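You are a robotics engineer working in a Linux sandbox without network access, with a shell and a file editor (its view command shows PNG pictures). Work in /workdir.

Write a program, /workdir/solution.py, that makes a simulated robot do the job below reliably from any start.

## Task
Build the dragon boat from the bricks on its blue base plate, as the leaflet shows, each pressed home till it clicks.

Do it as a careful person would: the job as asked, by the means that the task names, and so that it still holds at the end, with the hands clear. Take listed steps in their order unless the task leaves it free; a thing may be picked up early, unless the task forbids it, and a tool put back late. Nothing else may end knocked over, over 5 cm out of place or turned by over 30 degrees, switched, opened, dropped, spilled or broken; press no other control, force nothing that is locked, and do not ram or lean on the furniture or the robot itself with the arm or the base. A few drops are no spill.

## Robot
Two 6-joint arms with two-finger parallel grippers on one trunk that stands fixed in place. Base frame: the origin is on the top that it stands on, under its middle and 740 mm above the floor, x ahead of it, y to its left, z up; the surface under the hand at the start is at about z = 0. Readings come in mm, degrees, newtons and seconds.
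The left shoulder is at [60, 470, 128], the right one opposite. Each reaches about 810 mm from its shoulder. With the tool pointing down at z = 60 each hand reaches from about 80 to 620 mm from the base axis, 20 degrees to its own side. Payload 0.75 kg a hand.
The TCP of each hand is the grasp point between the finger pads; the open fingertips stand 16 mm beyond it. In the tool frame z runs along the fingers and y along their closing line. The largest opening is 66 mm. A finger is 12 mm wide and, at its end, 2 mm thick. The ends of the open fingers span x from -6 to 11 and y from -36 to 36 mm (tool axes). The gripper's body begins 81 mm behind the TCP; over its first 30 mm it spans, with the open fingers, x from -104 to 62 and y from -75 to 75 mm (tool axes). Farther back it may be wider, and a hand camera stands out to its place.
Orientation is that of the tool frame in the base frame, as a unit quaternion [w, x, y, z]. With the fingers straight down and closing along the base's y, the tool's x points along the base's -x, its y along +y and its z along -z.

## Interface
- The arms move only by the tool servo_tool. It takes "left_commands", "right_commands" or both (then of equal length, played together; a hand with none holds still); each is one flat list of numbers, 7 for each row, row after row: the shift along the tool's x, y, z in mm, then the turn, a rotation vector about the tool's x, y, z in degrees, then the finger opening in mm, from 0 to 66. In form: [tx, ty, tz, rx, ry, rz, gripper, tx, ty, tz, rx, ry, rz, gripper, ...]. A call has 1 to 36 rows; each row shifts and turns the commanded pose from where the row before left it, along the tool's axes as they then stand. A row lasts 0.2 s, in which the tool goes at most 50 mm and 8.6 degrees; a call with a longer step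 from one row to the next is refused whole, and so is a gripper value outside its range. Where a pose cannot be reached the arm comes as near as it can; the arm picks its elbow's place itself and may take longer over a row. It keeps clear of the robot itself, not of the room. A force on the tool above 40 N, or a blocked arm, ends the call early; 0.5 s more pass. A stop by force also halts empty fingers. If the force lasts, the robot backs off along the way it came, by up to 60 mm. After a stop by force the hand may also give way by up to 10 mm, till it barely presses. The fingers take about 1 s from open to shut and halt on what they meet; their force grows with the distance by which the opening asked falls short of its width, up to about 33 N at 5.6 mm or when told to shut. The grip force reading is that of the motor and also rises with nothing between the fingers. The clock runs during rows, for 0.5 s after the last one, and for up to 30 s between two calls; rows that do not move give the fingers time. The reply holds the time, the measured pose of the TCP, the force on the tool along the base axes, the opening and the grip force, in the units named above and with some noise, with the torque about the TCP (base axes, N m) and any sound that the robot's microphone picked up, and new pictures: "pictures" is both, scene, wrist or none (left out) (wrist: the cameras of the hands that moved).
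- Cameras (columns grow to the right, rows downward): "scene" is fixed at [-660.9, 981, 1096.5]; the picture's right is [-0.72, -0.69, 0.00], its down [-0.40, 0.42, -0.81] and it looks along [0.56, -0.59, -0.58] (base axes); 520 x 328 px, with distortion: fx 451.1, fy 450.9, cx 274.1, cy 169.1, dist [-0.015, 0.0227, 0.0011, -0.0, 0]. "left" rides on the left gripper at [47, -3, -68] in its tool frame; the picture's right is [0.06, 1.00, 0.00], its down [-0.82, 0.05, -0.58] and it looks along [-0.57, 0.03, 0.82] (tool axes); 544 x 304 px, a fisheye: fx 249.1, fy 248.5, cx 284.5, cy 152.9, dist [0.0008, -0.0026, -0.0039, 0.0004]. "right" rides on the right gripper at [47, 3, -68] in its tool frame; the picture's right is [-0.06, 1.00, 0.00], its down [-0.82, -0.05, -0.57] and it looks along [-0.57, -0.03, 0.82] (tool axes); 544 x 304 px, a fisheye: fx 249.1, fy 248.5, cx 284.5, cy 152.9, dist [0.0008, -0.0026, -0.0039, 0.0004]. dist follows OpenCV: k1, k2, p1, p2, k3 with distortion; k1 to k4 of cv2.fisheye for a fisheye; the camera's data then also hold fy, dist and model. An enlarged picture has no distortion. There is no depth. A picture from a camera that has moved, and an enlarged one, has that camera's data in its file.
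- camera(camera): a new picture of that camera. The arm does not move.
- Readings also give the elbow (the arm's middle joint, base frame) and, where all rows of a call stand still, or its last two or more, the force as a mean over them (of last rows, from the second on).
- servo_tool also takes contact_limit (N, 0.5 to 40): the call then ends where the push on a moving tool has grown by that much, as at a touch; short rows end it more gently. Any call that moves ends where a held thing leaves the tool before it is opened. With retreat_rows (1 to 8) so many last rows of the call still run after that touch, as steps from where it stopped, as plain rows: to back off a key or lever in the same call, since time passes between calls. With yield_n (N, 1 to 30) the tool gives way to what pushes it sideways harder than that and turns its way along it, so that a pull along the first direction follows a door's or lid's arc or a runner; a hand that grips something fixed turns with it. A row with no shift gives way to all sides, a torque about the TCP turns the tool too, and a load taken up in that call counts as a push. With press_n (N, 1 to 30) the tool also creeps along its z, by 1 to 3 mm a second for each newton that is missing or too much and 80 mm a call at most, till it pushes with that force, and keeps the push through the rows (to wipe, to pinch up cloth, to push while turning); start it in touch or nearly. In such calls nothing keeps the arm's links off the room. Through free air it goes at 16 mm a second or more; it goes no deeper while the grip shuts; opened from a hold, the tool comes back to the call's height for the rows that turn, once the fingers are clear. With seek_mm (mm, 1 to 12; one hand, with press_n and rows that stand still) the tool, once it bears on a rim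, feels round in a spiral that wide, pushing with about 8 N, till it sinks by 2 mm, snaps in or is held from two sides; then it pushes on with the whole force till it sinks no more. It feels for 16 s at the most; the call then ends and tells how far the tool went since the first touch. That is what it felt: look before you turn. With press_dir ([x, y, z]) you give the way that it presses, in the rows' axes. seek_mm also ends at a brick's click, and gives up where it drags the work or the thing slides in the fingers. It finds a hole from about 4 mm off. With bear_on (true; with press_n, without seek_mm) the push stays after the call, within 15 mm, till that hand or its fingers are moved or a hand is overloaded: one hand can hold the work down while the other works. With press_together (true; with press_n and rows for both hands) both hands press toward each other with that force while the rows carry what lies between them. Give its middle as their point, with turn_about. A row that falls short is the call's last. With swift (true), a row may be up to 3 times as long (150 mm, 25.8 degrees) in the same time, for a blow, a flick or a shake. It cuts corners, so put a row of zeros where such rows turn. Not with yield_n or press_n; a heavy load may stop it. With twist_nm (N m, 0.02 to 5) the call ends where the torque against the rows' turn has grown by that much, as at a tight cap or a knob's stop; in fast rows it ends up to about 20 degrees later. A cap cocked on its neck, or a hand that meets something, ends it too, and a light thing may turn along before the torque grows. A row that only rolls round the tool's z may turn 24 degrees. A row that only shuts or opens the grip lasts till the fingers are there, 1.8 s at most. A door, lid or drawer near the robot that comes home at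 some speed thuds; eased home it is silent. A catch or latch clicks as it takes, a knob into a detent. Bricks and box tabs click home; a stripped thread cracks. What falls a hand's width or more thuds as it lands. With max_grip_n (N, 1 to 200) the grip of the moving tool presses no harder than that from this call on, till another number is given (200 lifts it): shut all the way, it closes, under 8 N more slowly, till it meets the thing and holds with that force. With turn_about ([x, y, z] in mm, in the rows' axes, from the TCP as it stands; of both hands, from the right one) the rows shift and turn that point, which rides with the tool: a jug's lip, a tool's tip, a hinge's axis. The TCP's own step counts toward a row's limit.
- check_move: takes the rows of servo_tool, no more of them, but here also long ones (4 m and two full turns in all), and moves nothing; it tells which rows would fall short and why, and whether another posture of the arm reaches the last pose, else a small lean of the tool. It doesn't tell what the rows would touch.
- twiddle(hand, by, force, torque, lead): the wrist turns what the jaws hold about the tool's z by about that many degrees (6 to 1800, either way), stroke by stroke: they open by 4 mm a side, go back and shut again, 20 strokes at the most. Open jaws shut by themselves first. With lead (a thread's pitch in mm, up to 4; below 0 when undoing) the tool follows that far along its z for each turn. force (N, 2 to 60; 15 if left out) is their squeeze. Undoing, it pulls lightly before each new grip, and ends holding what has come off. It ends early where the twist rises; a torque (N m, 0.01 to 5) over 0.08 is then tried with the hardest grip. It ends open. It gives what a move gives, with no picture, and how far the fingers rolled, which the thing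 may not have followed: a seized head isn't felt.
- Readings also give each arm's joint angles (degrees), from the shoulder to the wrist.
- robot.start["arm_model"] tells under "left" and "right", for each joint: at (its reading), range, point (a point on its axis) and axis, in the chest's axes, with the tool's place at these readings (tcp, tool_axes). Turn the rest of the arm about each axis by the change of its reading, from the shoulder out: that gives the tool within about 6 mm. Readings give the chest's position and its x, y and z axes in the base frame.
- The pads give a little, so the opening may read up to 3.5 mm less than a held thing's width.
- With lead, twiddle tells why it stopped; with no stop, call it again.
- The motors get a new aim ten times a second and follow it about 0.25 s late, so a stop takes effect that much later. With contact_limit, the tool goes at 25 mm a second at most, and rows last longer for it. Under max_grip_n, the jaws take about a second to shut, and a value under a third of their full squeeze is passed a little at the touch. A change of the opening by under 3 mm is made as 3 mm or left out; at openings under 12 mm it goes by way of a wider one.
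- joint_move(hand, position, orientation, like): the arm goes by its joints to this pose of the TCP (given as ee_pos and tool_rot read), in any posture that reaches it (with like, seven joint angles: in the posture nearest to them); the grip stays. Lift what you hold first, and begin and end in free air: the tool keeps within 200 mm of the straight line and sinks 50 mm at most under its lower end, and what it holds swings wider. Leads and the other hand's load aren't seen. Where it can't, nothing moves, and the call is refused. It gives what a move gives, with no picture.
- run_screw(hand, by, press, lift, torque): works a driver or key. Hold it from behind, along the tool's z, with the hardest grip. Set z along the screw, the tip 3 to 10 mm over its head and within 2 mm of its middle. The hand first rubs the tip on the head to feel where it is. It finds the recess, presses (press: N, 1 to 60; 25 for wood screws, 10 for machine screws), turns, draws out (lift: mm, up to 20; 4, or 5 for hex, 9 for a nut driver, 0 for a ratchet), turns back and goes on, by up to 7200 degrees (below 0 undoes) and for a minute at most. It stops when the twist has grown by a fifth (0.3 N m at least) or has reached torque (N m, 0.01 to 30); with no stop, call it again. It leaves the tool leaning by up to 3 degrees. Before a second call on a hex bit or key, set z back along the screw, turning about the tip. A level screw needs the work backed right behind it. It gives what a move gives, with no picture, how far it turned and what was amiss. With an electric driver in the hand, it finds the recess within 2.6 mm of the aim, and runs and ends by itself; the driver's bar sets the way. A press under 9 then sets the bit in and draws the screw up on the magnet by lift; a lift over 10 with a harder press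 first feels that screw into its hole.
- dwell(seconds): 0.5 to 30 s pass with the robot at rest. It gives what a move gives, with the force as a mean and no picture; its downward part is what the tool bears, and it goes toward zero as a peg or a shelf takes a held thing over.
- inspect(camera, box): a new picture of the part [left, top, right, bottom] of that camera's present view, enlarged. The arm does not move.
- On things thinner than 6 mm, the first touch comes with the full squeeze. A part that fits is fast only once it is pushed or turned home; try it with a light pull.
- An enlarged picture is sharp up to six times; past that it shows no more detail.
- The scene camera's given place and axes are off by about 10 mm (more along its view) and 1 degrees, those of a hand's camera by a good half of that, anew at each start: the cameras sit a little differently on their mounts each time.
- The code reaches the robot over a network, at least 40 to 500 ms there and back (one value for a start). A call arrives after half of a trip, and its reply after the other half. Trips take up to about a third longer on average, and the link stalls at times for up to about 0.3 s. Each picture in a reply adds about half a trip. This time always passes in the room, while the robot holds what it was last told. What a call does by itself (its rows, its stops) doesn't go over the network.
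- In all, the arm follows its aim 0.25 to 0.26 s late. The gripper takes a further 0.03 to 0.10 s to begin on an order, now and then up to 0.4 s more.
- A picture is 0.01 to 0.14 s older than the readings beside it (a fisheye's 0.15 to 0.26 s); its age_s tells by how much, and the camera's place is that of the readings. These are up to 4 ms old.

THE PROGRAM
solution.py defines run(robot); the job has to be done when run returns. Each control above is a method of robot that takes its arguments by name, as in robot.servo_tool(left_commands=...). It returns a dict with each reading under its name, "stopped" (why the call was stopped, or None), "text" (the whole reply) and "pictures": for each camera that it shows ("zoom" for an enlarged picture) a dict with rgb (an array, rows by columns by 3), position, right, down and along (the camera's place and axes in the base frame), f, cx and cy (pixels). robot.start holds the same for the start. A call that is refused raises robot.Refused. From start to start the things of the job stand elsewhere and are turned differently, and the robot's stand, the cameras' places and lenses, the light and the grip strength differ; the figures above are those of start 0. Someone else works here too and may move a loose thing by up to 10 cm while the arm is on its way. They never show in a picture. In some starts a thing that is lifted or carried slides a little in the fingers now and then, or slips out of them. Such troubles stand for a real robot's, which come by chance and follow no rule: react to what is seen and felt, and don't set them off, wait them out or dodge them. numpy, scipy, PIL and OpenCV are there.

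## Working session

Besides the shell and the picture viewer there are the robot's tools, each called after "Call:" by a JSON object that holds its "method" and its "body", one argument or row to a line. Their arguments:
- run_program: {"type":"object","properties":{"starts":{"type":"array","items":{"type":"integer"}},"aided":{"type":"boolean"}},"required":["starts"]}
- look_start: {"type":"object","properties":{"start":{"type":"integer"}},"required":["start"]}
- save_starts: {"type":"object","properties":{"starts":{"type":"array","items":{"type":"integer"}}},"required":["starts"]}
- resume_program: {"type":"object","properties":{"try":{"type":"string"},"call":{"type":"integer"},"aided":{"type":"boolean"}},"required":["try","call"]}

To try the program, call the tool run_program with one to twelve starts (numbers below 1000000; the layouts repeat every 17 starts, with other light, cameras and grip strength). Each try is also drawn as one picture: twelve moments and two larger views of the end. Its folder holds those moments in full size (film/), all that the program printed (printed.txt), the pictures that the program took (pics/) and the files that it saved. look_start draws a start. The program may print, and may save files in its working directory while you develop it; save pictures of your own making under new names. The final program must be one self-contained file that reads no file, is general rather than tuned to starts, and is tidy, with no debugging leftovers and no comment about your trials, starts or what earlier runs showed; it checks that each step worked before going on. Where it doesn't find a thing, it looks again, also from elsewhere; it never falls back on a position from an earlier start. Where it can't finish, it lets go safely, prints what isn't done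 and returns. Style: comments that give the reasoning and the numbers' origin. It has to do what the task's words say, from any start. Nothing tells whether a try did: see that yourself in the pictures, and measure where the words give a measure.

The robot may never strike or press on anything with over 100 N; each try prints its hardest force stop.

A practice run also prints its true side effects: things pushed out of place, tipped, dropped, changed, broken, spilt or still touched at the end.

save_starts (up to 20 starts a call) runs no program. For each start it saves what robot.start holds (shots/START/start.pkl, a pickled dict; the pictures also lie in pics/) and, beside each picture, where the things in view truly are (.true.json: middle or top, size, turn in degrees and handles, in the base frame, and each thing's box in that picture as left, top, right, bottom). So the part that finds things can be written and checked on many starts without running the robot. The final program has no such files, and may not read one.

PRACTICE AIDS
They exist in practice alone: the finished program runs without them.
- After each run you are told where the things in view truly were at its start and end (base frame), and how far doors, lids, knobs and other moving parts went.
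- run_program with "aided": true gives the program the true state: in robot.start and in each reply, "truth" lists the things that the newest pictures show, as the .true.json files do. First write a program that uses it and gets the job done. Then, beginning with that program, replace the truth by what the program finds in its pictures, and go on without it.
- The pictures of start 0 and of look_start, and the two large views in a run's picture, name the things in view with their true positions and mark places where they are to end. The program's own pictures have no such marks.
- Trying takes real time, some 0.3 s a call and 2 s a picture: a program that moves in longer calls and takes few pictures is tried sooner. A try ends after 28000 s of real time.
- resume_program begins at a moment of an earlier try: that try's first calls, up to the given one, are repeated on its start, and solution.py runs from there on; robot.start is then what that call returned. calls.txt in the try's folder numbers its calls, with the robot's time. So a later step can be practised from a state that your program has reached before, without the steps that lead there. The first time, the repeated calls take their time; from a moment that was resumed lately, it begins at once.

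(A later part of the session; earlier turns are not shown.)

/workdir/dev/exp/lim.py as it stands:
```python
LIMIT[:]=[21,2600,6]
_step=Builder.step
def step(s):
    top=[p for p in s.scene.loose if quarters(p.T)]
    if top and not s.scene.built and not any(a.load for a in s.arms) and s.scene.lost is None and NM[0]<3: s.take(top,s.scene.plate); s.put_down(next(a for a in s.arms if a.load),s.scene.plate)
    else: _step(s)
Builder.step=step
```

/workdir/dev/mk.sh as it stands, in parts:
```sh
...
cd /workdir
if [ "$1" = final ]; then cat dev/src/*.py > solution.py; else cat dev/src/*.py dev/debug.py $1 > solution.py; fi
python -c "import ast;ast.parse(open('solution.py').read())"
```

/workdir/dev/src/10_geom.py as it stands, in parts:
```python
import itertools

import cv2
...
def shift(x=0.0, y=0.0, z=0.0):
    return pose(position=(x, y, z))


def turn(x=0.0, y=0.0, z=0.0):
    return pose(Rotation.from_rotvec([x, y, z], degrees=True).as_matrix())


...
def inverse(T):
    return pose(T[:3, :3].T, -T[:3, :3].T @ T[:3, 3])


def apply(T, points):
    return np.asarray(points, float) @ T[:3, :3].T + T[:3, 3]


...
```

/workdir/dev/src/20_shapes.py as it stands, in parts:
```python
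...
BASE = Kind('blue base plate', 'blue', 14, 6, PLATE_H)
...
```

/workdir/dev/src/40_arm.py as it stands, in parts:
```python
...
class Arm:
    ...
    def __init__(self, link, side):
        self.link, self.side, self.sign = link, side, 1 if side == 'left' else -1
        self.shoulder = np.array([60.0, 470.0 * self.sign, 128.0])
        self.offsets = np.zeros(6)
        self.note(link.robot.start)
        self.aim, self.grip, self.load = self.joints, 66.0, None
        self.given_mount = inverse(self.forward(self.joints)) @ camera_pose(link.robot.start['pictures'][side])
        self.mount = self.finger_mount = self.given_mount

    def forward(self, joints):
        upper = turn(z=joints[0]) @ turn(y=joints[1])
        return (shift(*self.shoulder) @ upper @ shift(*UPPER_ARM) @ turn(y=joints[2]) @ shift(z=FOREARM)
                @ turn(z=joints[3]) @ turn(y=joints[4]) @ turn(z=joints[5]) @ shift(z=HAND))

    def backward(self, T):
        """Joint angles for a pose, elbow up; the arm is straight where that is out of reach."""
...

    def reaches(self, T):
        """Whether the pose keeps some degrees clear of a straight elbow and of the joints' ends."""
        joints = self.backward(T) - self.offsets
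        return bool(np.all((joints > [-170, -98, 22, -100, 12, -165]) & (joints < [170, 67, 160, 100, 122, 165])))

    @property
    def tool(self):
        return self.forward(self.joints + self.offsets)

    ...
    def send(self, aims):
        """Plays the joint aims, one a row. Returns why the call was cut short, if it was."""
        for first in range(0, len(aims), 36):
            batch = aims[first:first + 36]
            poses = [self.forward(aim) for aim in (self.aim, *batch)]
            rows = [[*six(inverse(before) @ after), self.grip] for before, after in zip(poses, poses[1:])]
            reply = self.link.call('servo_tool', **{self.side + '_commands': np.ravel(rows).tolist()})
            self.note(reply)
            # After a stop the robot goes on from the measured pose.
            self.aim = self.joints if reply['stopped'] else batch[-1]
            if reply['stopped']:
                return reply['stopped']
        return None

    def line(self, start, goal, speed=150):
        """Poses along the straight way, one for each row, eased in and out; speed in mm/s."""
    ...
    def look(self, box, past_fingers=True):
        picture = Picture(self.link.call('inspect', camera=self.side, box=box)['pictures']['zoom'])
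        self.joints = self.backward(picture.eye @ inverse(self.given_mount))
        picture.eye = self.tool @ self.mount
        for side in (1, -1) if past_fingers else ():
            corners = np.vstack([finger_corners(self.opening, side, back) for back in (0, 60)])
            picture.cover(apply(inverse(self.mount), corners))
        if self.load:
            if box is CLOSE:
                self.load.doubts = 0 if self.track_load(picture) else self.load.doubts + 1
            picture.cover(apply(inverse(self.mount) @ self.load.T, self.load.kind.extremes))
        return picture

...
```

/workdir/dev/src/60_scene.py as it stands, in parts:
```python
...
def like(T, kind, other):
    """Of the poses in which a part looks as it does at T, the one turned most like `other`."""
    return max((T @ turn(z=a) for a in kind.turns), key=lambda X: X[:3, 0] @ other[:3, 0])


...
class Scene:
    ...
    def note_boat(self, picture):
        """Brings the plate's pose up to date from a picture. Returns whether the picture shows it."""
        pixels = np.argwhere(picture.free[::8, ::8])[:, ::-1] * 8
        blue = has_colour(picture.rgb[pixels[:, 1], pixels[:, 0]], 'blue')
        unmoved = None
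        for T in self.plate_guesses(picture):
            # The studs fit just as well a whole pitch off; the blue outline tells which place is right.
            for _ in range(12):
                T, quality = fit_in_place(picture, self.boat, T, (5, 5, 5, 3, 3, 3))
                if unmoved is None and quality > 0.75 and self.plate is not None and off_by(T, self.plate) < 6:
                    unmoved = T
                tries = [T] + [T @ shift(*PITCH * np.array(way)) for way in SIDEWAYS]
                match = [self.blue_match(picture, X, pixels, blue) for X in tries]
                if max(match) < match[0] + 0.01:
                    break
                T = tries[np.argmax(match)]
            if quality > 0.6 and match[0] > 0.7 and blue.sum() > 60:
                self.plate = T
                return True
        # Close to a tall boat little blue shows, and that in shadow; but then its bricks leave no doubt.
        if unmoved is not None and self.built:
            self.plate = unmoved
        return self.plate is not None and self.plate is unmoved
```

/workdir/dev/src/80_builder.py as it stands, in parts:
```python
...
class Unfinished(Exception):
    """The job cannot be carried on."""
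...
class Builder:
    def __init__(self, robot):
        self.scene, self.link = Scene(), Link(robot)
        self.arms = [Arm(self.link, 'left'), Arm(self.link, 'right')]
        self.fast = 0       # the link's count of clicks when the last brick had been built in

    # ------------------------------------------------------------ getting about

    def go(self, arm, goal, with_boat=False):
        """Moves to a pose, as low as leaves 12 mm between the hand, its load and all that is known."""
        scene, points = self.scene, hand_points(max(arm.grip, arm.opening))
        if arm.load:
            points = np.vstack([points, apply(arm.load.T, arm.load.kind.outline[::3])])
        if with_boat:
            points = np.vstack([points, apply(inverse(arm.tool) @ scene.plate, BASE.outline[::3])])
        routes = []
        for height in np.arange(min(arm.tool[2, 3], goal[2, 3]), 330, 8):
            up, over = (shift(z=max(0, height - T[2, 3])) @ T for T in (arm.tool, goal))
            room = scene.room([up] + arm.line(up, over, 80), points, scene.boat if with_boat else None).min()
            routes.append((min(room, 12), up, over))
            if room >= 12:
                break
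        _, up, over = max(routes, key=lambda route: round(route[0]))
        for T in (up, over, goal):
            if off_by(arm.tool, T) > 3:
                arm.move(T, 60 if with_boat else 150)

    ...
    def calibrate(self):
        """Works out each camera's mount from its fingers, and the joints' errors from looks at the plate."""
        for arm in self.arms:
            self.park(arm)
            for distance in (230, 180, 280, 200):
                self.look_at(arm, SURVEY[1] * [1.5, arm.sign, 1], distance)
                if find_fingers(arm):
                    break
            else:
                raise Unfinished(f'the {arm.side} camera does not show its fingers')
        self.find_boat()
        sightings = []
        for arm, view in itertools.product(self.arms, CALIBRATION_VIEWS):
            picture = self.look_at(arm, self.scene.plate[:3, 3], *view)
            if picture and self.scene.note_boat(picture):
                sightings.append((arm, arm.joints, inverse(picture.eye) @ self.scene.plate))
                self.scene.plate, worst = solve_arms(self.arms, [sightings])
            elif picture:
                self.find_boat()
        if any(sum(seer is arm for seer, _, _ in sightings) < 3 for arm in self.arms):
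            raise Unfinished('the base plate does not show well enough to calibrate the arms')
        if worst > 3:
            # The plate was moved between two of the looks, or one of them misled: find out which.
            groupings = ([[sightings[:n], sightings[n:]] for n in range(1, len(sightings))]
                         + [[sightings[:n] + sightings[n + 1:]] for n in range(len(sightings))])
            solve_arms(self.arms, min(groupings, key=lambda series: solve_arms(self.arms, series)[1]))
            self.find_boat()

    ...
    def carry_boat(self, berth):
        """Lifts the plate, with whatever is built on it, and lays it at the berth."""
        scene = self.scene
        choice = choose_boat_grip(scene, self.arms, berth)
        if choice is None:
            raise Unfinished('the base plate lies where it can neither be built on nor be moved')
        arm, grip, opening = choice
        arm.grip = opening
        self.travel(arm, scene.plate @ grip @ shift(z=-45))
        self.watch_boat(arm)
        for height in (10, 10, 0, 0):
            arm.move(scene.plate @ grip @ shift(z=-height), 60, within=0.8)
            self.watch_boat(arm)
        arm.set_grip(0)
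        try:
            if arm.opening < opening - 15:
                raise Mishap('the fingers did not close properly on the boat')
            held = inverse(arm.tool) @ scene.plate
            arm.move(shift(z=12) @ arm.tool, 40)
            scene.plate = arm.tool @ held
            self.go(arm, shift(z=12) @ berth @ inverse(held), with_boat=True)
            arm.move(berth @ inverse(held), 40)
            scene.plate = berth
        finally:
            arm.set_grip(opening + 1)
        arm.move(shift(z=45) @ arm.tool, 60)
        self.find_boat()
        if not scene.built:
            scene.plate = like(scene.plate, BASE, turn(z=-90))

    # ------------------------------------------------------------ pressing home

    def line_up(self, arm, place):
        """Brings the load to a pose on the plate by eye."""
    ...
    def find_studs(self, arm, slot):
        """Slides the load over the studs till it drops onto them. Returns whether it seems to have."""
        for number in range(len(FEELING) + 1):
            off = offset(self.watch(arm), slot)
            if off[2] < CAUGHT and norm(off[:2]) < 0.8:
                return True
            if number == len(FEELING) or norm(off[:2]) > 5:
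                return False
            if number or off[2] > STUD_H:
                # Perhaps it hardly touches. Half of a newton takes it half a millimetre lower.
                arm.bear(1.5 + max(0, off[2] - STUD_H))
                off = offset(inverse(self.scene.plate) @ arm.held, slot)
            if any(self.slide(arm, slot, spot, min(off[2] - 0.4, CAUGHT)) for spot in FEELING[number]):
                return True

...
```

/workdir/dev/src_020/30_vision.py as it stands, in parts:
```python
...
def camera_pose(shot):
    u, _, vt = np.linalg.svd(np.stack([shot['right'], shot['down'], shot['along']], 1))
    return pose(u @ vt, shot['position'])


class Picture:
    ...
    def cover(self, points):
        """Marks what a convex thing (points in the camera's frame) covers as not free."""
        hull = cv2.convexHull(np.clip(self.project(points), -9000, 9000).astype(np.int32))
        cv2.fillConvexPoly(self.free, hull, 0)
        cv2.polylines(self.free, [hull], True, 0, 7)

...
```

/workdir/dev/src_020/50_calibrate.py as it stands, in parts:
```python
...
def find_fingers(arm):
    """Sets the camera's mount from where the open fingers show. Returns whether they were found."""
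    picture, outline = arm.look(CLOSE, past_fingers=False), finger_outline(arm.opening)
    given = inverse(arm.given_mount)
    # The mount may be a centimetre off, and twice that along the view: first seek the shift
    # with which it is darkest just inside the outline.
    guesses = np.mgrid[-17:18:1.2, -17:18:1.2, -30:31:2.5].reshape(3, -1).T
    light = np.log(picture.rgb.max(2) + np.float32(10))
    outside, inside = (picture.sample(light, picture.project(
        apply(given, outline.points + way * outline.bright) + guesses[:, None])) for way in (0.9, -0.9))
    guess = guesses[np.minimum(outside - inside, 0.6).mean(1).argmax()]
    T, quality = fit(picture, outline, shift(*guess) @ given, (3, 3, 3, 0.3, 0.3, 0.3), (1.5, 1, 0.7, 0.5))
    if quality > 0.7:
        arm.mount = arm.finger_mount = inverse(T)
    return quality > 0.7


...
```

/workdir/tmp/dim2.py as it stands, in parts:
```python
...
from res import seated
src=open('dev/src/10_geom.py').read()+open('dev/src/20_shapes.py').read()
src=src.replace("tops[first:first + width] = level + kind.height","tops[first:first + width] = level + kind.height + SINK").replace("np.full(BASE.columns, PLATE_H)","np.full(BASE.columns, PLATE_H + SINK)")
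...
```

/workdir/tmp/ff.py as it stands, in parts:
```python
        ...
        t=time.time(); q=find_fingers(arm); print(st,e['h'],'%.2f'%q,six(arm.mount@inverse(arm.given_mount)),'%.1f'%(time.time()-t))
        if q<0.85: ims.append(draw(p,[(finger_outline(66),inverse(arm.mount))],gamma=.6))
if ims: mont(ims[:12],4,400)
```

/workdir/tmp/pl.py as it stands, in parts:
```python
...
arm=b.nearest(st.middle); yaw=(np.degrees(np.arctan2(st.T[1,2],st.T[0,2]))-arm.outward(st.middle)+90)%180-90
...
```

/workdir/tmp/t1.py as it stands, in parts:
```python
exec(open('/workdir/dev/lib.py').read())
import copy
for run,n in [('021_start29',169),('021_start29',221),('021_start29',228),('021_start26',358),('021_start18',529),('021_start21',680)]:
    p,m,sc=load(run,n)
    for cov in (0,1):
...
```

```bash
cd /workdir && python - <<'E'
import re
def sub(f,a,b):
    s=open('dev/src/'+f).read(); assert s.count(a)==1,(f,a,s.count(a)); open('dev/src/'+f,'w').write(s.replace(a,b))
sub('10_geom.py','import itertools\n','import copy\nimport itertools\n')
sub('30_vision.py','''        cv2.fillConvexPoly(self.free, hull, 0)
''','''        self.free = cv2.fillConvexPoly(self.free.copy(), hull, 0)
''')
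sub('40_arm.py','''        self.given_mount = inverse(self.forward(self.joints)) @ camera_pose(link.robot.start['pictures'][side])
        self.mount = self.finger_mount = self.given_mount
''','''        self.mount = self.finger_mount = inverse(self.tool) @ camera_pose(link.robot.start['pictures'][side])
''')
sub('40_arm.py','''        self.joints = self.backward(picture.eye @ inverse(self.given_mount))
''','')
sub('50_calibrate.py','inverse(arm.given_mount)','inverse(arm.mount)')
sub('40_arm.py','''    def reaches(self, T):
        """Whether the pose keeps some degrees clear of a straight elbow and of the joints' ends."""
        joints = self.backward(T) - self.offsets
        return bool(np.all((joints > [-170, -98, 22, -100, 12, -165]) & (joints < [170, 67, 160, 100, 122, 165])))
''','''    def reaches(self, T, margin=4):
        """Whether the pose keeps that many degrees from the joints' ends, and from a straight elbow or wrist."""
        joints = self.backward(T) - self.offsets
        return bool(np.all((joints - margin > [-175, -104, 18, -105, 8, -170])
                           & (joints + margin < [175, 70, 165, 105, 126, 170])))
''')
sub('40_arm.py','''        for first in range(0, len(aims), 36):
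''','''        # The first may lie more than a row from the last aim, if the arm has fallen short of that.
        aims = [*np.linspace(self.aim, aims[0], int(np.abs(aims[0] - self.aim).max() / 2.5) + 2)[1:], *aims[1:]]
        for first in range(0, len(aims), 36):
''')
sub('60_scene.py','''        pixels = np.argwhere(picture.free[::8, ::8])[:, ::-1] * 8
''','''        picture = copy.copy(picture)
        for part in self.loose:
            picture.cover(apply(inverse(picture.eye) @ part.T, part.kind.extremes))
        pixels = np.argwhere(picture.free[::8, ::8])[:, ::-1] * 8
''')
sub('80_builder.py','''        for height in np.arange(min(arm.tool[2, 3], goal[2, 3]), 330, 8):
            up, over = (shift(z=max(0, height - T[2, 3])) @ T for T in (arm.tool, goal))
            room = scene.room([up] + arm.line(up, over, 80), points, scene.boat if with_boat else None).min()
            routes.append((min(room, 12), up, over))
            if room >= 12:
                break
        _, up, over = max(routes, key=lambda route: round(route[0]))
        for T in (up, over, goal):
''','''        for swerve, height in itertools.product((False, True), np.arange(min(arm.tool[2, 3], goal[2, 3]), 330, 8)):
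            route = [shift(z=max(0, height - T[2, 3])) @ T for T in (arm.tool, goal)]
            if swerve:      # to where the hand has room to turn, between the mast and the leaflet
                route[1:1] = [shift(x=np.clip(T[0, 3], 210, 330) - T[0, 3]) @ T for T in route]
            poses = route[:1] + [T for leg in zip(route, route[1:]) for T in arm.line(*leg, 80)]
            room = scene.room(poses, points, scene.boat if with_boat else None).min()
            routes.append((round(min(room, 12)) - 5 * sum(not arm.reaches(T, 0) for T in poses), route))
            if routes[-1][0] == 12:
                break
        for T in max(routes, key=lambda entry: entry[0])[1] + [goal]:
''')
sub('80_builder.py','''        sightings = []
''','''        sightings, worst = [], 0
''')
sub('80_builder.py','''        if any(sum(seer is arm for seer, _, _ in sightings) < 3 for arm in self.arms):
            raise Unfinished('the base plate does not show well enough to calibrate the arms')
''','''        self.well_calibrated = all(sum(seer is arm for seer, _, _ in sightings) >= 6 for arm in self.arms)
''')
sub('80_builder.py','''        self.fast = 0       # the link's count of clicks when the last brick had been built in
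''','''        self.fast = 0       # the link's count of clicks when the last brick had been built in
        self.well_calibrated = False
''')
sub('80_builder.py','''            scene.plate = like(scene.plate, BASE, turn(z=-90))
''','''            scene.plate = like(scene.plate, BASE, turn(z=-90))
            if not self.well_calibrated:
                # It lay too far from one arm for most of the looks. Now both can take them: begin afresh.
                scene.mat, scene.loose = None, []
''')
sub('80_builder.py','''                # Perhaps it hardly touches. Half of a newton takes it half a millimetre lower.
''','''                # Perhaps it hardly touches. In free air a newton would take it about a millimetre lower.
''')
E
dev/mk.sh dev/exp/lim.py; python tmp/pl.py 2>&1 | tail -5
```

```text
 hold green 2x2 brick left lean 90 tilt -50 on True room 17.2 [-29.  29. 101. -47.  78. 133.] 0.3s
  spot [305.  71.   9.] lean 0->0 tilt 40 [-46.  17. 119. -66.  29. -81.] 3.7s
 hold green 2x2 brick left lean 0 tilt -0 on True room 5.7 [-59.  29.  86.  -0.  65.  31.] 0.5s
```

Call:
{"method": "run_program", "body": {
  "starts": [41,45,33,35,21,42,43,46,30,31]
}}

```text
start 41: the program ran to its end; ended at 1993 s after 815 calls; force stops 0; side effects: none; picture: runs/024_start41/film.png
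truly, at the start (base frame, mm): blue base plate middle [221.0, -2.0, 14.0], turned 90.0 degrees; red two-by-four brick middle [314.0, 196.0, 21.0], turned 88.0 degrees; red two-by-two brick middle [310.0, -222.0, 21.0], turned 41.0 degrees; red two-by-four brick middle [157.0, 183.0, 20.0], turned 174.0 degrees; yellow two-by-four brick middle [386.0, -182.0, 21.0], turned 35.0 degrees; yellow two-by-four brick middle [347.0, 47.0, 21.0], turned -13.0 degrees; yellow two-by-four brick middle [317.0, -303.0, 21.0], turned 129.0 degrees; brown two-by-six building plate middle [179.0, -205.0, 14.0], turned 126.0 degrees; brown two-by-six building plate middle [374.0, -89.0, 14.0], turned 90.0 degrees; white two-by-two brick middle [248.0, 206.0, 21.0], turned 30.0 degrees; white two-by-two brick middle [441.0, 185.0, 21.0], turned 72.0 degrees; green two-by-two brick middle [459.0, 132.0, 21.0], turned 78.0 degrees; green two-by-two brick middle [197.0, 240.0, 21.0], turned 2.0 degrees; beige round brick middle [371.0, 151.0, 21.0], turned 91.0 degrees; beige round brick middle [442.0, -9.0, 21.0], turned 92.0 degrees; green two-by-two sloped brick middle [374.0, 347.0, 21.0], turned -138.0 degrees
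truly, at the end (base frame, mm): blue base plate middle [221.0, -2.0, 14.0], turned 90.0 degrees; red two-by-four brick middle [221.0, 46.0, 27.0], turned -90.0 degrees; red two-by-two brick middle [221.0, -2.0, 27.0], turned -90.0 degrees; red two-by-four brick middle [222.0, -50.0, 27.0], turned -90.0 degrees; yellow two-by-four brick middle [221.0, -2.0, 46.0], turned 90.0 degrees; yellow two-by-four brick middle [221.0, 62.0, 46.0], turned 90.0 degrees; yellow two-by-four brick middle [222.0, -66.0, 46.0], turned -90.0 degrees; brown two-by-six building plate middle [221.0, 30.0, 59.0], turned 0.0 degrees; brown two-by-six building plate middle [221.0, -18.0, 59.0], turned 0.0 degrees; white two-by-two brick middle [221.0, 30.0, 72.0], turned -180.0 degrees; white two-by-two brick middle [221.0, -18.0, 72.0], turned 90.0 degrees; green two-by-two brick middle [222.0, -82.0, 85.0], turned -89.0 degrees; green two-by-two brick middle [221.0, 78.0, 66.0], turned -180.0 degrees; beige round brick middle [221.0, 30.0, 91.0], turned -90.0 degrees; beige round brick middle [221.0, -18.0, 91.0], turned 90.0 degrees; green two-by-two sloped brick middle [221.0, 78.0, 85.0], turned -90.0 degrees
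Trying again: the orange 1x2 brick lies otherwise than it was seen.
Trying again: the orange 1x2 brick lies otherwise than it was seen.
Trying again: the orange 1x2 brick lies otherwise than it was seen.
Trying again: the green 2x2 brick is not where it was seen.
Trying again: the orange 1x2 brick lies otherwise than it was seen.
Trying again: the orange 1x2 brick lies otherwise than it was seen.
Trying again: the orange 1x2 brick lies otherwise than it was seen.
Not finished: stopped for development.
Still to be put on: orange 1x2 brick, red 2x3 brick, green 2x3 slope, orange 1x2 brick.

start 45: the program ran to its end; ended at 1613 s after 830 calls; force stops 0; side effects: none; picture: runs/024_start45/film.png
truly, at the start (base frame, mm): blue base plate middle [159.0, 148.0, 14.0], turned 172.0 degrees; red two-by-four brick middle [314.0, 96.0, 21.0], turned 89.0 degrees; red two-by-two brick middle [455.0, -239.0, 21.0], turned 23.0 degrees; red two-by-four brick middle [316.0, 257.0, 21.0], turned 177.0 degrees; yellow two-by-four brick middle [365.0, -313.0, 21.0], turned -143.0 degrees; yellow two-by-four brick middle [385.0, -37.0, 21.0], turned -35.0 degrees; yellow two-by-four brick middle [328.0, -421.0, 21.0], turned 13.0 degrees; brown two-by-six building plate middle [200.0, -80.0, 14.0], turned -83.0 degrees; brown two-by-six building plate middle [426.0, -115.0, 14.0], turned 8.0 degrees; white two-by-two brick middle [393.0, 247.0, 21.0], turned -118.0 degrees; white two-by-two brick middle [363.0, 72.0, 21.0], turned 81.0 degrees; green two-by-two brick middle [312.0, -71.0, 21.0], turned 95.0 degrees; green two-by-two brick middle [207.0, 246.0, 21.0], turned -116.0 degrees; beige round brick middle [454.0, -35.0, 21.0], turned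 -11.0 degrees; beige round brick middle [440.0, 79.0, 21.0], turned 148.0 degrees; green two-by-two sloped brick middle [441.0, 147.0, 21.0], turned -169.0 degrees
truly, at the end (base frame, mm): blue base plate middle [201.0, 2.0, 14.0], turned 90.0 degrees; red two-by-four brick middle [201.0, -46.0, 27.0], turned -89.0 degrees; red two-by-two brick middle [201.0, 2.0, 27.0], turned -180.0 degrees; red two-by-four brick middle [201.0, 50.0, 27.0], turned -90.0 degrees; yellow two-by-four brick middle [201.0, 2.0, 46.0], turned 90.0 degrees; yellow two-by-four brick middle [201.0, -62.0, 46.0], turned 91.0 degrees; yellow two-by-four brick middle [200.0, 66.0, 46.0], turned -90.0 degrees; brown two-by-six building plate middle [201.0, 34.0, 59.0], turned 0.0 degrees; brown two-by-six building plate middle [201.0, -14.0, 59.0], turned 0.0 degrees; white two-by-two brick middle [201.0, 34.0, 72.0], turned 0.0 degrees; white two-by-two brick middle [201.0, -14.0, 72.0], turned -180.0 degrees; green two-by-two brick middle [202.0, -78.0, 85.0], turned -89.0 degrees; green two-by-two brick middle [200.0, 82.0, 65.0], turned 0.0 degrees; beige round brick middle [201.0, -14.0, 91.0], turned 90.0 degrees; beige round brick middle [201.0, 34.0, 91.0], turned 0.0 degrees; green two-by-two sloped brick middle [200.0, 82.0, 85.0], turned -90.0 degrees
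The dragon boat is built.

start 33: the program ran to its end; ended at 2590 s after 1141 calls; force stops 0; side effects: none; picture: runs/024_start33/film.png
truly, at the start (base frame, mm): blue base plate middle [159.0, -115.0, 14.0], turned -98.0 degrees; red two-by-four brick middle [340.0, 128.0, 21.0], turned -173.0 degrees; red two-by-two brick middle [422.0, -27.0, 21.0], turned -73.0 degrees; red two-by-four brick middle [222.0, 116.0, 21.0], turned 62.0 degrees; yellow two-by-four brick middle [438.0, -164.0, 21.0], turned 56.0 degrees; yellow two-by-four brick middle [371.0, 26.0, 21.0], turned -91.0 degrees; yellow two-by-four brick middle [378.0, -326.0, 21.0], turned -173.0 degrees; brown two-by-six building plate middle [172.0, -309.0, 14.0], turned 34.0 degrees; brown two-by-six building plate middle [374.0, -139.0, 14.0], turned 90.0 degrees; white two-by-two brick middle [223.0, 308.0, 21.0], turned -48.0 degrees; white two-by-two brick middle [410.0, 158.0, 21.0], turned 119.0 degrees; green two-by-two brick middle [316.0, -5.0, 21.0], turned 91.0 degrees; green two-by-two brick middle [151.0, 213.0, 18.0], turned 120.0 degrees; beige round brick middle [319.0, -70.0, 21.0], turned 38.0 degrees; beige round brick middle [427.0, 93.0, 21.0], turned 23.0 degrees; green two-by-two sloped brick middle [152.0, 136.0, 18.0], turned 118.0 degrees
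truly, at the end (base frame, mm): blue base plate middle [204.0, -48.0, 14.0], turned -92.0 degrees; red two-by-four brick middle [202.0, -96.0, 27.0], turned 88.0 degrees; red two-by-two brick middle [204.0, -48.0, 27.0], turned -2.0 degrees; red two-by-four brick middle [206.0, 0.0, 27.0], turned 88.0 degrees; yellow two-by-four brick middle [202.0, -112.0, 46.0], turned 88.0 degrees; yellow two-by-four brick middle [207.0, 16.0, 46.0], turned -92.0 degrees; yellow two-by-four brick middle [204.0, -48.0, 46.0], turned 88.0 degrees; brown two-by-six building plate middle [206.0, -16.0, 59.0], turned 178.0 degrees; brown two-by-six building plate middle [204.0, -64.0, 59.0], turned -2.0 degrees; white two-by-two brick middle [206.0, -16.0, 72.0], turned -92.0 degrees; white two-by-two brick middle [204.0, -64.0, 72.0], turned 88.0 degrees; green two-by-two brick middle [208.0, 32.0, 66.0], turned 88.0 degrees; green two-by-two brick middle [201.0, -128.0, 85.0], turned -92.0 degrees; beige round brick middle [206.0, -16.0, 91.0], turned 88.0 degrees; beige round brick middle [204.0, -64.0, 91.0], turned -2.0 degrees; green two-by-two sloped brick middle [208.0, 32.0, 85.0], turned -92.0 degrees
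Trying again: the boat is not where it was seen.
Trying again: the yellow 2x4 brick has slid in the fingers.
Trying again: the green 2x2 slope lies otherwise than it was seen.
Trying again: the orange 1x2 brick does not find its studs.
The dragon boat is built.

start 35: the program ran to its end; ended at 1778 s after 851 calls; force stops 0; side effects: none; picture: runs/024_start35/film.png
truly, at the start (base frame, mm): blue base plate middle [157.0, 25.0, 14.0], turned 103.0 degrees; red two-by-four brick middle [288.0, 222.0, 21.0], turned 110.0 degrees; red two-by-two brick middle [394.0, -89.0, 21.0], turned -158.0 degrees; red two-by-four brick middle [190.0, 346.0, 21.0], turned -156.0 degrees; yellow two-by-four brick middle [317.0, -162.0, 21.0], turned -87.0 degrees; yellow two-by-four brick middle [371.0, 76.0, 21.0], turned -91.0 degrees; yellow two-by-four brick middle [209.0, -153.0, 21.0], turned -96.0 degrees; brown two-by-six building plate middle [150.0, -214.0, 11.0], turned -80.0 degrees; brown two-by-six building plate middle [451.0, -30.0, 14.0], turned 87.0 degrees; white two-by-two brick middle [147.0, 205.0, 17.0], turned -143.0 degrees; white two-by-two brick middle [348.0, 209.0, 21.0], turned -50.0 degrees; green two-by-two brick middle [434.0, 181.0, 21.0], turned 99.0 degrees; green two-by-two brick middle [307.0, 322.0, 21.0], turned 5.0 degrees; beige round brick middle [371.0, 151.0, 21.0], turned 91.0 degrees; beige round brick middle [442.0, 79.0, 21.0], turned -155.0 degrees; green two-by-two sloped brick middle [356.0, 320.0, 21.0], turned -83.0 degrees
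truly, at the end (base frame, mm): blue base plate middle [204.0, 0.0, 14.0], turned 91.0 degrees; red two-by-four brick middle [205.0, -48.0, 27.0], turned -89.0 degrees; red two-by-two brick middle [204.0, 0.0, 27.0], turned 91.0 degrees; red two-by-four brick middle [204.0, 48.0, 27.0], turned 91.0 degrees; yellow two-by-four brick middle [205.0, -64.0, 46.0], turned 91.0 degrees; yellow two-by-four brick middle [203.0, 65.0, 46.0], turned 91.0 degrees; yellow two-by-four brick middle [204.0, 0.0, 46.0], turned -89.0 degrees; brown two-by-six building plate middle [204.0, 32.0, 59.0], turned -179.0 degrees; brown two-by-six building plate middle [204.0, -16.0, 59.0], turned 1.0 degrees; white two-by-two brick middle [204.0, -16.0, 72.0], turned 1.0 degrees; white two-by-two brick middle [204.0, 32.0, 72.0], turned 91.0 degrees; green two-by-two brick middle [205.0, -80.0, 85.0], turned -89.0 degrees; green two-by-two brick middle [203.0, 81.0, 66.0], turned 91.0 degrees; beige round brick middle [204.0, 32.0, 91.0], turned -89.0 degrees; beige round brick middle [204.0, -16.0, 91.0], turned 1.0 degrees; green two-by-two sloped brick middle [203.0, 81.0, 85.0], turned -89.0 degrees
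The dragon boat is built.

start 21: the program ran to its end; ended at 1991 s after 854 calls; force stops 0; side effects: none; picture: runs/024_start21/film.png
truly, at the start (base frame, mm): blue base plate middle [154.0, -22.0, 13.0], turned -101.0 degrees; red two-by-four brick middle [314.0, 146.0, 21.0], turned 89.0 degrees; red two-by-two brick middle [312.0, -89.0, 21.0], turned -134.0 degrees; red two-by-four brick middle [227.0, 141.0, 21.0], turned -12.0 degrees; yellow two-by-four brick middle [315.0, -271.0, 21.0], turned 87.0 degrees; yellow two-by-four brick middle [448.0, -193.0, 21.0], turned 104.0 degrees; yellow two-by-four brick middle [303.0, -350.0, 21.0], turned -149.0 degrees; brown two-by-six building plate middle [187.0, -349.0, 14.0], turned 11.0 degrees; brown two-by-six building plate middle [374.0, -139.0, 14.0], turned 90.0 degrees; white two-by-two brick middle [345.0, 303.0, 21.0], turned 155.0 degrees; white two-by-two brick middle [392.0, -58.0, 21.0], turned 95.0 degrees; green two-by-two brick middle [354.0, 51.0, 21.0], turned -88.0 degrees; green two-by-two brick middle [222.0, 237.0, 21.0], turned -51.0 degrees; beige round brick middle [305.0, -163.0, 21.0], turned 154.0 degrees; beige round brick middle [452.0, -122.0, 21.0], turned -87.0 degrees; green two-by-two sloped brick middle [430.0, 209.0, 21.0], turned 27.0 degrees
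truly, at the end (base frame, mm): blue base plate middle [196.0, -3.0, 14.0], turned -90.0 degrees; red two-by-four brick middle [197.0, -51.0, 27.0], turned -90.0 degrees; red two-by-two brick middle [196.0, -3.0, 27.0], turned 90.0 degrees; red two-by-four brick middle [196.0, 45.0, 27.0], turned 90.0 degrees; yellow two-by-four brick middle [196.0, -3.0, 46.0], turned 90.0 degrees; yellow two-by-four brick middle [197.0, -67.0, 46.0], turned -90.0 degrees; yellow two-by-four brick middle [196.0, 61.0, 46.0], turned 90.0 degrees; brown two-by-six building plate middle [196.0, 29.0, 59.0], turned 0.0 degrees; brown two-by-six building plate middle [197.0, -19.0, 59.0], turned -180.0 degrees; white two-by-two brick middle [196.0, 29.0, 72.0], turned -90.0 degrees; white two-by-two brick middle [197.0, -19.0, 72.0], turned -90.0 degrees; green two-by-two brick middle [197.0, -83.0, 85.0], turned 90.0 degrees; green two-by-two brick middle [196.0, 77.0, 66.0], turned 90.0 degrees; beige round brick middle [196.0, 29.0, 91.0], turned -180.0 degrees; beige round brick middle [197.0, -19.0, 91.0], turned 90.0 degrees; green two-by-two sloped brick middle [196.0, 77.0, 85.0], turned -90.0 degrees
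Trying again: the green 2x2 slope is not where it was seen.
The dragon boat is built.

start 42: the program ran to its end; ended at 1558 s after 812 calls; force stops 0; side effects: none; picture: runs/024_start42/film.png
truly, at the start (base frame, mm): blue base plate middle [186.0, 27.0, 14.0], turned 117.0 degrees; red two-by-four brick middle [371.0, 151.0, 21.0], turned 92.0 degrees; red two-by-two brick middle [338.0, -150.0, 21.0], turned -79.0 degrees; red two-by-four brick middle [222.0, 185.0, 21.0], turned 7.0 degrees; yellow two-by-four brick middle [428.0, -155.0, 21.0], turned 173.0 degrees; yellow two-by-four brick middle [433.0, -54.0, 21.0], turned 144.0 degrees; yellow two-by-four brick middle [406.0, -227.0, 21.0], turned -11.0 degrees; brown two-by-six building plate middle [190.0, -140.0, 14.0], turned -15.0 degrees; brown two-by-six building plate middle [367.0, -71.0, 14.0], turned 90.0 degrees; white two-by-two brick middle [179.0, 354.0, 21.0], turned -168.0 degrees; white two-by-two brick middle [361.0, 74.0, 21.0], turned -170.0 degrees; green two-by-two brick middle [318.0, -21.0, 21.0], turned 4.0 degrees; green two-by-two brick middle [240.0, 317.0, 21.0], turned 170.0 degrees; beige round brick middle [440.0, 135.0, 21.0], turned -55.0 degrees; beige round brick middle [366.0, 21.0, 21.0], turned 91.0 degrees; green two-by-two sloped brick middle [326.0, 347.0, 21.0], turned -160.0 degrees
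truly, at the end (base frame, mm): blue base plate middle [192.0, 6.0, 14.0], turned 92.0 degrees; red two-by-four brick middle [194.0, -42.0, 27.0], turned -88.0 degrees; red two-by-two brick middle [192.0, 6.0, 27.0], turned 2.0 degrees; red two-by-four brick middle [191.0, 54.0, 27.0], turned -88.0 degrees; yellow two-by-four brick middle [195.0, -58.0, 46.0], turned -88.0 degrees; yellow two-by-four brick middle [192.0, 6.0, 46.0], turned -88.0 degrees; yellow two-by-four brick middle [190.0, 70.0, 46.0], turned 92.0 degrees; brown two-by-six building plate middle [191.0, 38.0, 59.0], turned -178.0 degrees; brown two-by-six building plate middle [193.0, -10.0, 59.0], turned -178.0 degrees; white two-by-two brick middle [191.0, 38.0, 72.0], turned 2.0 degrees; white two-by-two brick middle [193.0, -11.0, 72.0], turned 2.0 degrees; green two-by-two brick middle [195.0, -74.0, 65.0], turned -178.0 degrees; green two-by-two brick middle [190.0, 86.0, 65.0], turned -88.0 degrees; beige round brick middle [191.0, 38.0, 91.0], turned 92.0 degrees; beige round brick middle [193.0, -11.0, 91.0], turned -88.0 degrees; green two-by-two sloped brick middle [190.0, 86.0, 85.0], turned -88.0 degrees
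The dragon boat is built.

start 43: the program ran to its end; ended at 1706 s after 865 calls; force stops 0; side effects: none; picture: runs/024_start43/film.png
truly, at the start (base frame, mm): blue base plate middle [161.0, -12.0, 14.0], turned -66.0 degrees; red two-by-four brick middle [314.0, 196.0, 21.0], turned 88.0 degrees; red two-by-two brick middle [298.0, -9.0, 21.0], turned 120.0 degrees; red two-by-four brick middle [298.0, 282.0, 21.0], turned -51.0 degrees; yellow two-by-four brick middle [377.0, -220.0, 21.0], turned -87.0 degrees; yellow two-by-four brick middle [371.0, 76.0, 21.0], turned -91.0 degrees; yellow two-by-four brick middle [274.0, -242.0, 21.0], turned 177.0 degrees; brown two-by-six building plate middle [149.0, -208.0, 13.0], turned 173.0 degrees; brown two-by-six building plate middle [374.0, -89.0, 14.0], turned 90.0 degrees; white two-by-two brick middle [347.0, 369.0, 21.0], turned -162.0 degrees; white two-by-two brick middle [364.0, 167.0, 21.0], turned 107.0 degrees; green two-by-two brick middle [445.0, -84.0, 21.0], turned -143.0 degrees; green two-by-two brick middle [149.0, 240.0, 17.0], turned 132.0 degrees; beige round brick middle [442.0, 40.0, 21.0], turned -98.0 degrees; beige round brick middle [287.0, 46.0, 21.0], turned -165.0 degrees; green two-by-two sloped brick middle [170.0, 299.0, 21.0], turned -11.0 degrees
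truly, at the end (base frame, mm): blue base plate middle [196.0, 4.0, 14.0], turned -90.0 degrees; red two-by-four brick middle [197.0, -44.0, 27.0], turned -90.0 degrees; red two-by-two brick middle [196.0, 4.0, 27.0], turned -90.0 degrees; red two-by-four brick middle [196.0, 52.0, 27.0], turned 90.0 degrees; yellow two-by-four brick middle [197.0, -60.0, 46.0], turned 90.0 degrees; yellow two-by-four brick middle [196.0, 68.0, 46.0], turned 90.0 degrees; yellow two-by-four brick middle [196.0, 4.0, 46.0], turned -90.0 degrees; brown two-by-six building plate middle [196.0, -12.0, 59.0], turned 0.0 degrees; brown two-by-six building plate middle [196.0, 36.0, 59.0], turned 0.0 degrees; white two-by-two brick middle [196.0, 36.0, 72.0], turned -90.0 degrees; white two-by-two brick middle [196.0, -12.0, 72.0], turned -90.0 degrees; green two-by-two brick middle [197.0, -76.0, 66.0], turned 0.0 degrees; green two-by-two brick middle [197.0, -76.0, 85.0], turned 0.0 degrees; beige round brick middle [196.0, -12.0, 91.0], turned -90.0 degrees; beige round brick middle [196.0, 36.0, 91.0], turned -90.0 degrees; green two-by-two sloped brick middle [196.0, 84.0, 85.0], turned -90.0 degrees
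Trying again: the white 2x2 brick is not where it was seen.
The dragon boat is built.

start 46: the program ran to its end; ended at 1767 s after 809 calls; force stops 0; side effects: none; picture: runs/024_start46/film.png
truly, at the start (base frame, mm): blue base plate middle [204.0, 7.0, 14.0], turned 88.0 degrees; red two-by-four brick middle [426.0, 140.0, 21.0], turned -133.0 degrees; red two-by-two brick middle [421.0, -30.0, 21.0], turned -99.0 degrees; red two-by-four brick middle [236.0, 164.0, 21.0], turned 92.0 degrees; yellow two-by-four brick middle [319.0, -185.0, 21.0], turned 92.0 degrees; yellow two-by-four brick middle [421.0, 27.0, 21.0], turned -165.0 degrees; yellow two-by-four brick middle [245.0, -196.0, 21.0], turned -174.0 degrees; brown two-by-six building plate middle [160.0, -238.0, 14.0], turned 60.0 degrees; brown two-by-six building plate middle [354.0, -86.0, 14.0], turned 88.0 degrees; white two-by-two brick middle [325.0, 319.0, 21.0], turned 170.0 degrees; white two-by-two brick middle [364.0, 216.0, 21.0], turned 87.0 degrees; green two-by-two brick middle [300.0, 50.0, 21.0], turned 89.0 degrees; green two-by-two brick middle [183.0, 188.0, 21.0], turned 134.0 degrees; beige round brick middle [306.0, 177.0, 21.0], turned 112.0 degrees; beige round brick middle [438.0, -103.0, 21.0], turned 60.0 degrees; green two-by-two sloped brick middle [433.0, 267.0, 21.0], turned 153.0 degrees
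truly, at the end (base frame, mm): blue base plate middle [203.0, 10.0, 14.0], turned 88.0 degrees; red two-by-four brick middle [201.0, -38.0, 27.0], turned 88.0 degrees; red two-by-two brick middle [203.0, 10.0, 27.0], turned 88.0 degrees; red two-by-four brick middle [204.0, 58.0, 27.0], turned -92.0 degrees; yellow two-by-four brick middle [203.0, 10.0, 46.0], turned -92.0 degrees; yellow two-by-four brick middle [204.0, 74.0, 46.0], turned 88.0 degrees; yellow two-by-four brick middle [201.0, -54.0, 46.0], turned 88.0 degrees; brown two-by-six building plate middle [203.0, 42.0, 59.0], turned 178.0 degrees; brown two-by-six building plate middle [202.0, -6.0, 59.0], turned -2.0 degrees; white two-by-two brick middle [203.0, 42.0, 72.0], turned -92.0 degrees; white two-by-two brick middle [202.0, -6.0, 72.0], turned 178.0 degrees; green two-by-two brick middle [201.0, -70.0, 85.0], turned 178.0 degrees; green two-by-two brick middle [205.0, 90.0, 66.0], turned -92.0 degrees; beige round brick middle [203.0, 42.0, 91.0], turned -92.0 degrees; beige round brick middle [202.0, -6.0, 91.0], turned 178.0 degrees; green two-by-two sloped brick middle [205.0, 90.0, 85.0], turned -92.0 degrees
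Trying again: the yellow 2x4 brick is not where it was seen.
Trying again: the fingers did not close properly on the green 2x2 slope.
Trying again: the fingers did not close properly on the green 2x2 slope.
Trying again: stopped in row 4 (left hand): the held thing left the tool; the commanded pose is now the measured one.
The dragon boat is built.

start 30: the program ran to its end; ended at 1514 s after 772 calls; force stops 0; side effects: none; picture: runs/024_start30/film.png
truly, at the start (base frame, mm): blue base plate middle [221.0, -2.0, 14.0], turned 90.0 degrees; red two-by-four brick middle [437.0, 216.0, 21.0], turned -59.0 degrees; red two-by-two brick middle [426.0, -200.0, 21.0], turned 178.0 degrees; red two-by-four brick middle [149.0, 181.0, 18.0], turned 126.0 degrees; yellow two-by-four brick middle [303.0, -165.0, 21.0], turned -170.0 degrees; yellow two-by-four brick middle [442.0, 128.0, 21.0], turned -104.0 degrees; yellow two-by-four brick middle [245.0, -295.0, 21.0], turned 175.0 degrees; brown two-by-six building plate middle [351.0, -286.0, 14.0], turned -5.0 degrees; brown two-by-six building plate middle [374.0, -89.0, 14.0], turned 90.0 degrees; white two-by-two brick middle [426.0, 289.0, 21.0], turned -125.0 degrees; white two-by-two brick middle [382.0, 93.0, 21.0], turned 63.0 degrees; green two-by-two brick middle [309.0, -4.0, 21.0], turned -22.0 degrees; green two-by-two brick middle [260.0, 167.0, 21.0], turned -22.0 degrees; beige round brick middle [371.0, 151.0, 21.0], turned 91.0 degrees; beige round brick middle [460.0, -108.0, 21.0], turned -92.0 degrees; green two-by-two sloped brick middle [194.0, 267.0, 21.0], turned -79.0 degrees
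truly, at the end (base frame, mm): blue base plate middle [221.0, -1.0, 14.0], turned 90.0 degrees; red two-by-four brick middle [220.0, 47.0, 27.0], turned 91.0 degrees; red two-by-two brick middle [221.0, -1.0, 27.0], turned -90.0 degrees; red two-by-four brick middle [221.0, -49.0, 27.0], turned -89.0 degrees; yellow two-by-four brick middle [221.0, -65.0, 46.0], turned 91.0 degrees; yellow two-by-four brick middle [220.0, 63.0, 46.0], turned -90.0 degrees; yellow two-by-four brick middle [221.0, -1.0, 46.0], turned -89.0 degrees; brown two-by-six building plate middle [220.0, 31.0, 59.0], turned -179.0 degrees; brown two-by-six building plate middle [221.0, -17.0, 59.0], turned 1.0 degrees; white two-by-two brick middle [220.0, 31.0, 72.0], turned 1.0 degrees; white two-by-two brick middle [221.0, -17.0, 72.0], turned -179.0 degrees; green two-by-two brick middle [222.0, -81.0, 66.0], turned 91.0 degrees; green two-by-two brick middle [220.0, 79.0, 66.0], turned 90.0 degrees; beige round brick middle [220.0, 31.0, 91.0], turned -89.0 degrees; beige round brick middle [221.0, -17.0, 91.0], turned 90.0 degrees; green two-by-two sloped brick middle [220.0, 79.0, 85.0], turned -89.0 degrees
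The dragon boat is built.

start 31: the program ran to its end; ended at 1933 s after 849 calls; force stops 0; side effects: none; picture: runs/024_start31/film.png
truly, at the start (base frame, mm): blue base plate middle [221.0, -2.0, 14.0], turned 90.0 degrees; red two-by-four brick middle [445.0, 46.0, 21.0], turned -129.0 degrees; red two-by-two brick middle [311.0, -151.0, 21.0], turned 92.0 degrees; red two-by-four brick middle [145.0, 203.0, 17.0], turned -82.0 degrees; yellow two-by-four brick middle [315.0, -221.0, 21.0], turned 87.0 degrees; yellow two-by-four brick middle [297.0, 164.0, 21.0], turned 128.0 degrees; yellow two-by-four brick middle [244.0, -309.0, 21.0], turned -166.0 degrees; brown two-by-six building plate middle [162.0, -186.0, 14.0], turned 159.0 degrees; brown two-by-six building plate middle [374.0, -89.0, 14.0], turned 90.0 degrees; white two-by-two brick middle [444.0, 275.0, 21.0], turned -157.0 degrees; white two-by-two brick middle [374.0, 212.0, 21.0], turned 89.0 degrees; green two-by-two brick middle [426.0, 155.0, 21.0], turned -157.0 degrees; green two-by-two brick middle [367.0, 347.0, 21.0], turned -11.0 degrees; beige round brick middle [441.0, -49.0, 21.0], turned -98.0 degrees; beige round brick middle [417.0, -178.0, 21.0], turned 52.0 degrees; green two-by-two sloped brick middle [222.0, 252.0, 21.0], turned -77.0 degrees
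truly, at the end (base frame, mm): blue base plate middle [218.0, 7.0, 14.0], turned 90.0 degrees; red two-by-four brick middle [218.0, 55.0, 27.0], turned -90.0 degrees; red two-by-two brick middle [218.0, 7.0, 27.0], turned -90.0 degrees; red two-by-four brick middle [218.0, -41.0, 27.0], turned -90.0 degrees; yellow two-by-four brick middle [218.0, -57.0, 46.0], turned 90.0 degrees; yellow two-by-four brick middle [218.0, 71.0, 46.0], turned -90.0 degrees; yellow two-by-four brick middle [218.0, 7.0, 46.0], turned 90.0 degrees; brown two-by-six building plate middle [218.0, 39.0, 59.0], turned 0.0 degrees; brown two-by-six building plate middle [218.0, -9.0, 59.0], turned 0.0 degrees; white two-by-two brick middle [218.0, -9.0, 72.0], turned 0.0 degrees; white two-by-two brick middle [218.0, 39.0, 72.0], turned -180.0 degrees; green two-by-two brick middle [218.0, -73.0, 85.0], turned 0.0 degrees; green two-by-two brick middle [218.0, 87.0, 66.0], turned 90.0 degrees; beige round brick middle [218.0, -9.0, 91.0], turned -90.0 degrees; beige round brick middle [218.0, 39.0, 91.0], turned 90.0 degrees; green two-by-two sloped brick middle [218.0, 87.0, 85.0], turned -90.0 degrees
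Trying again: the boat is not where it was seen.
The dragon boat is built.
```

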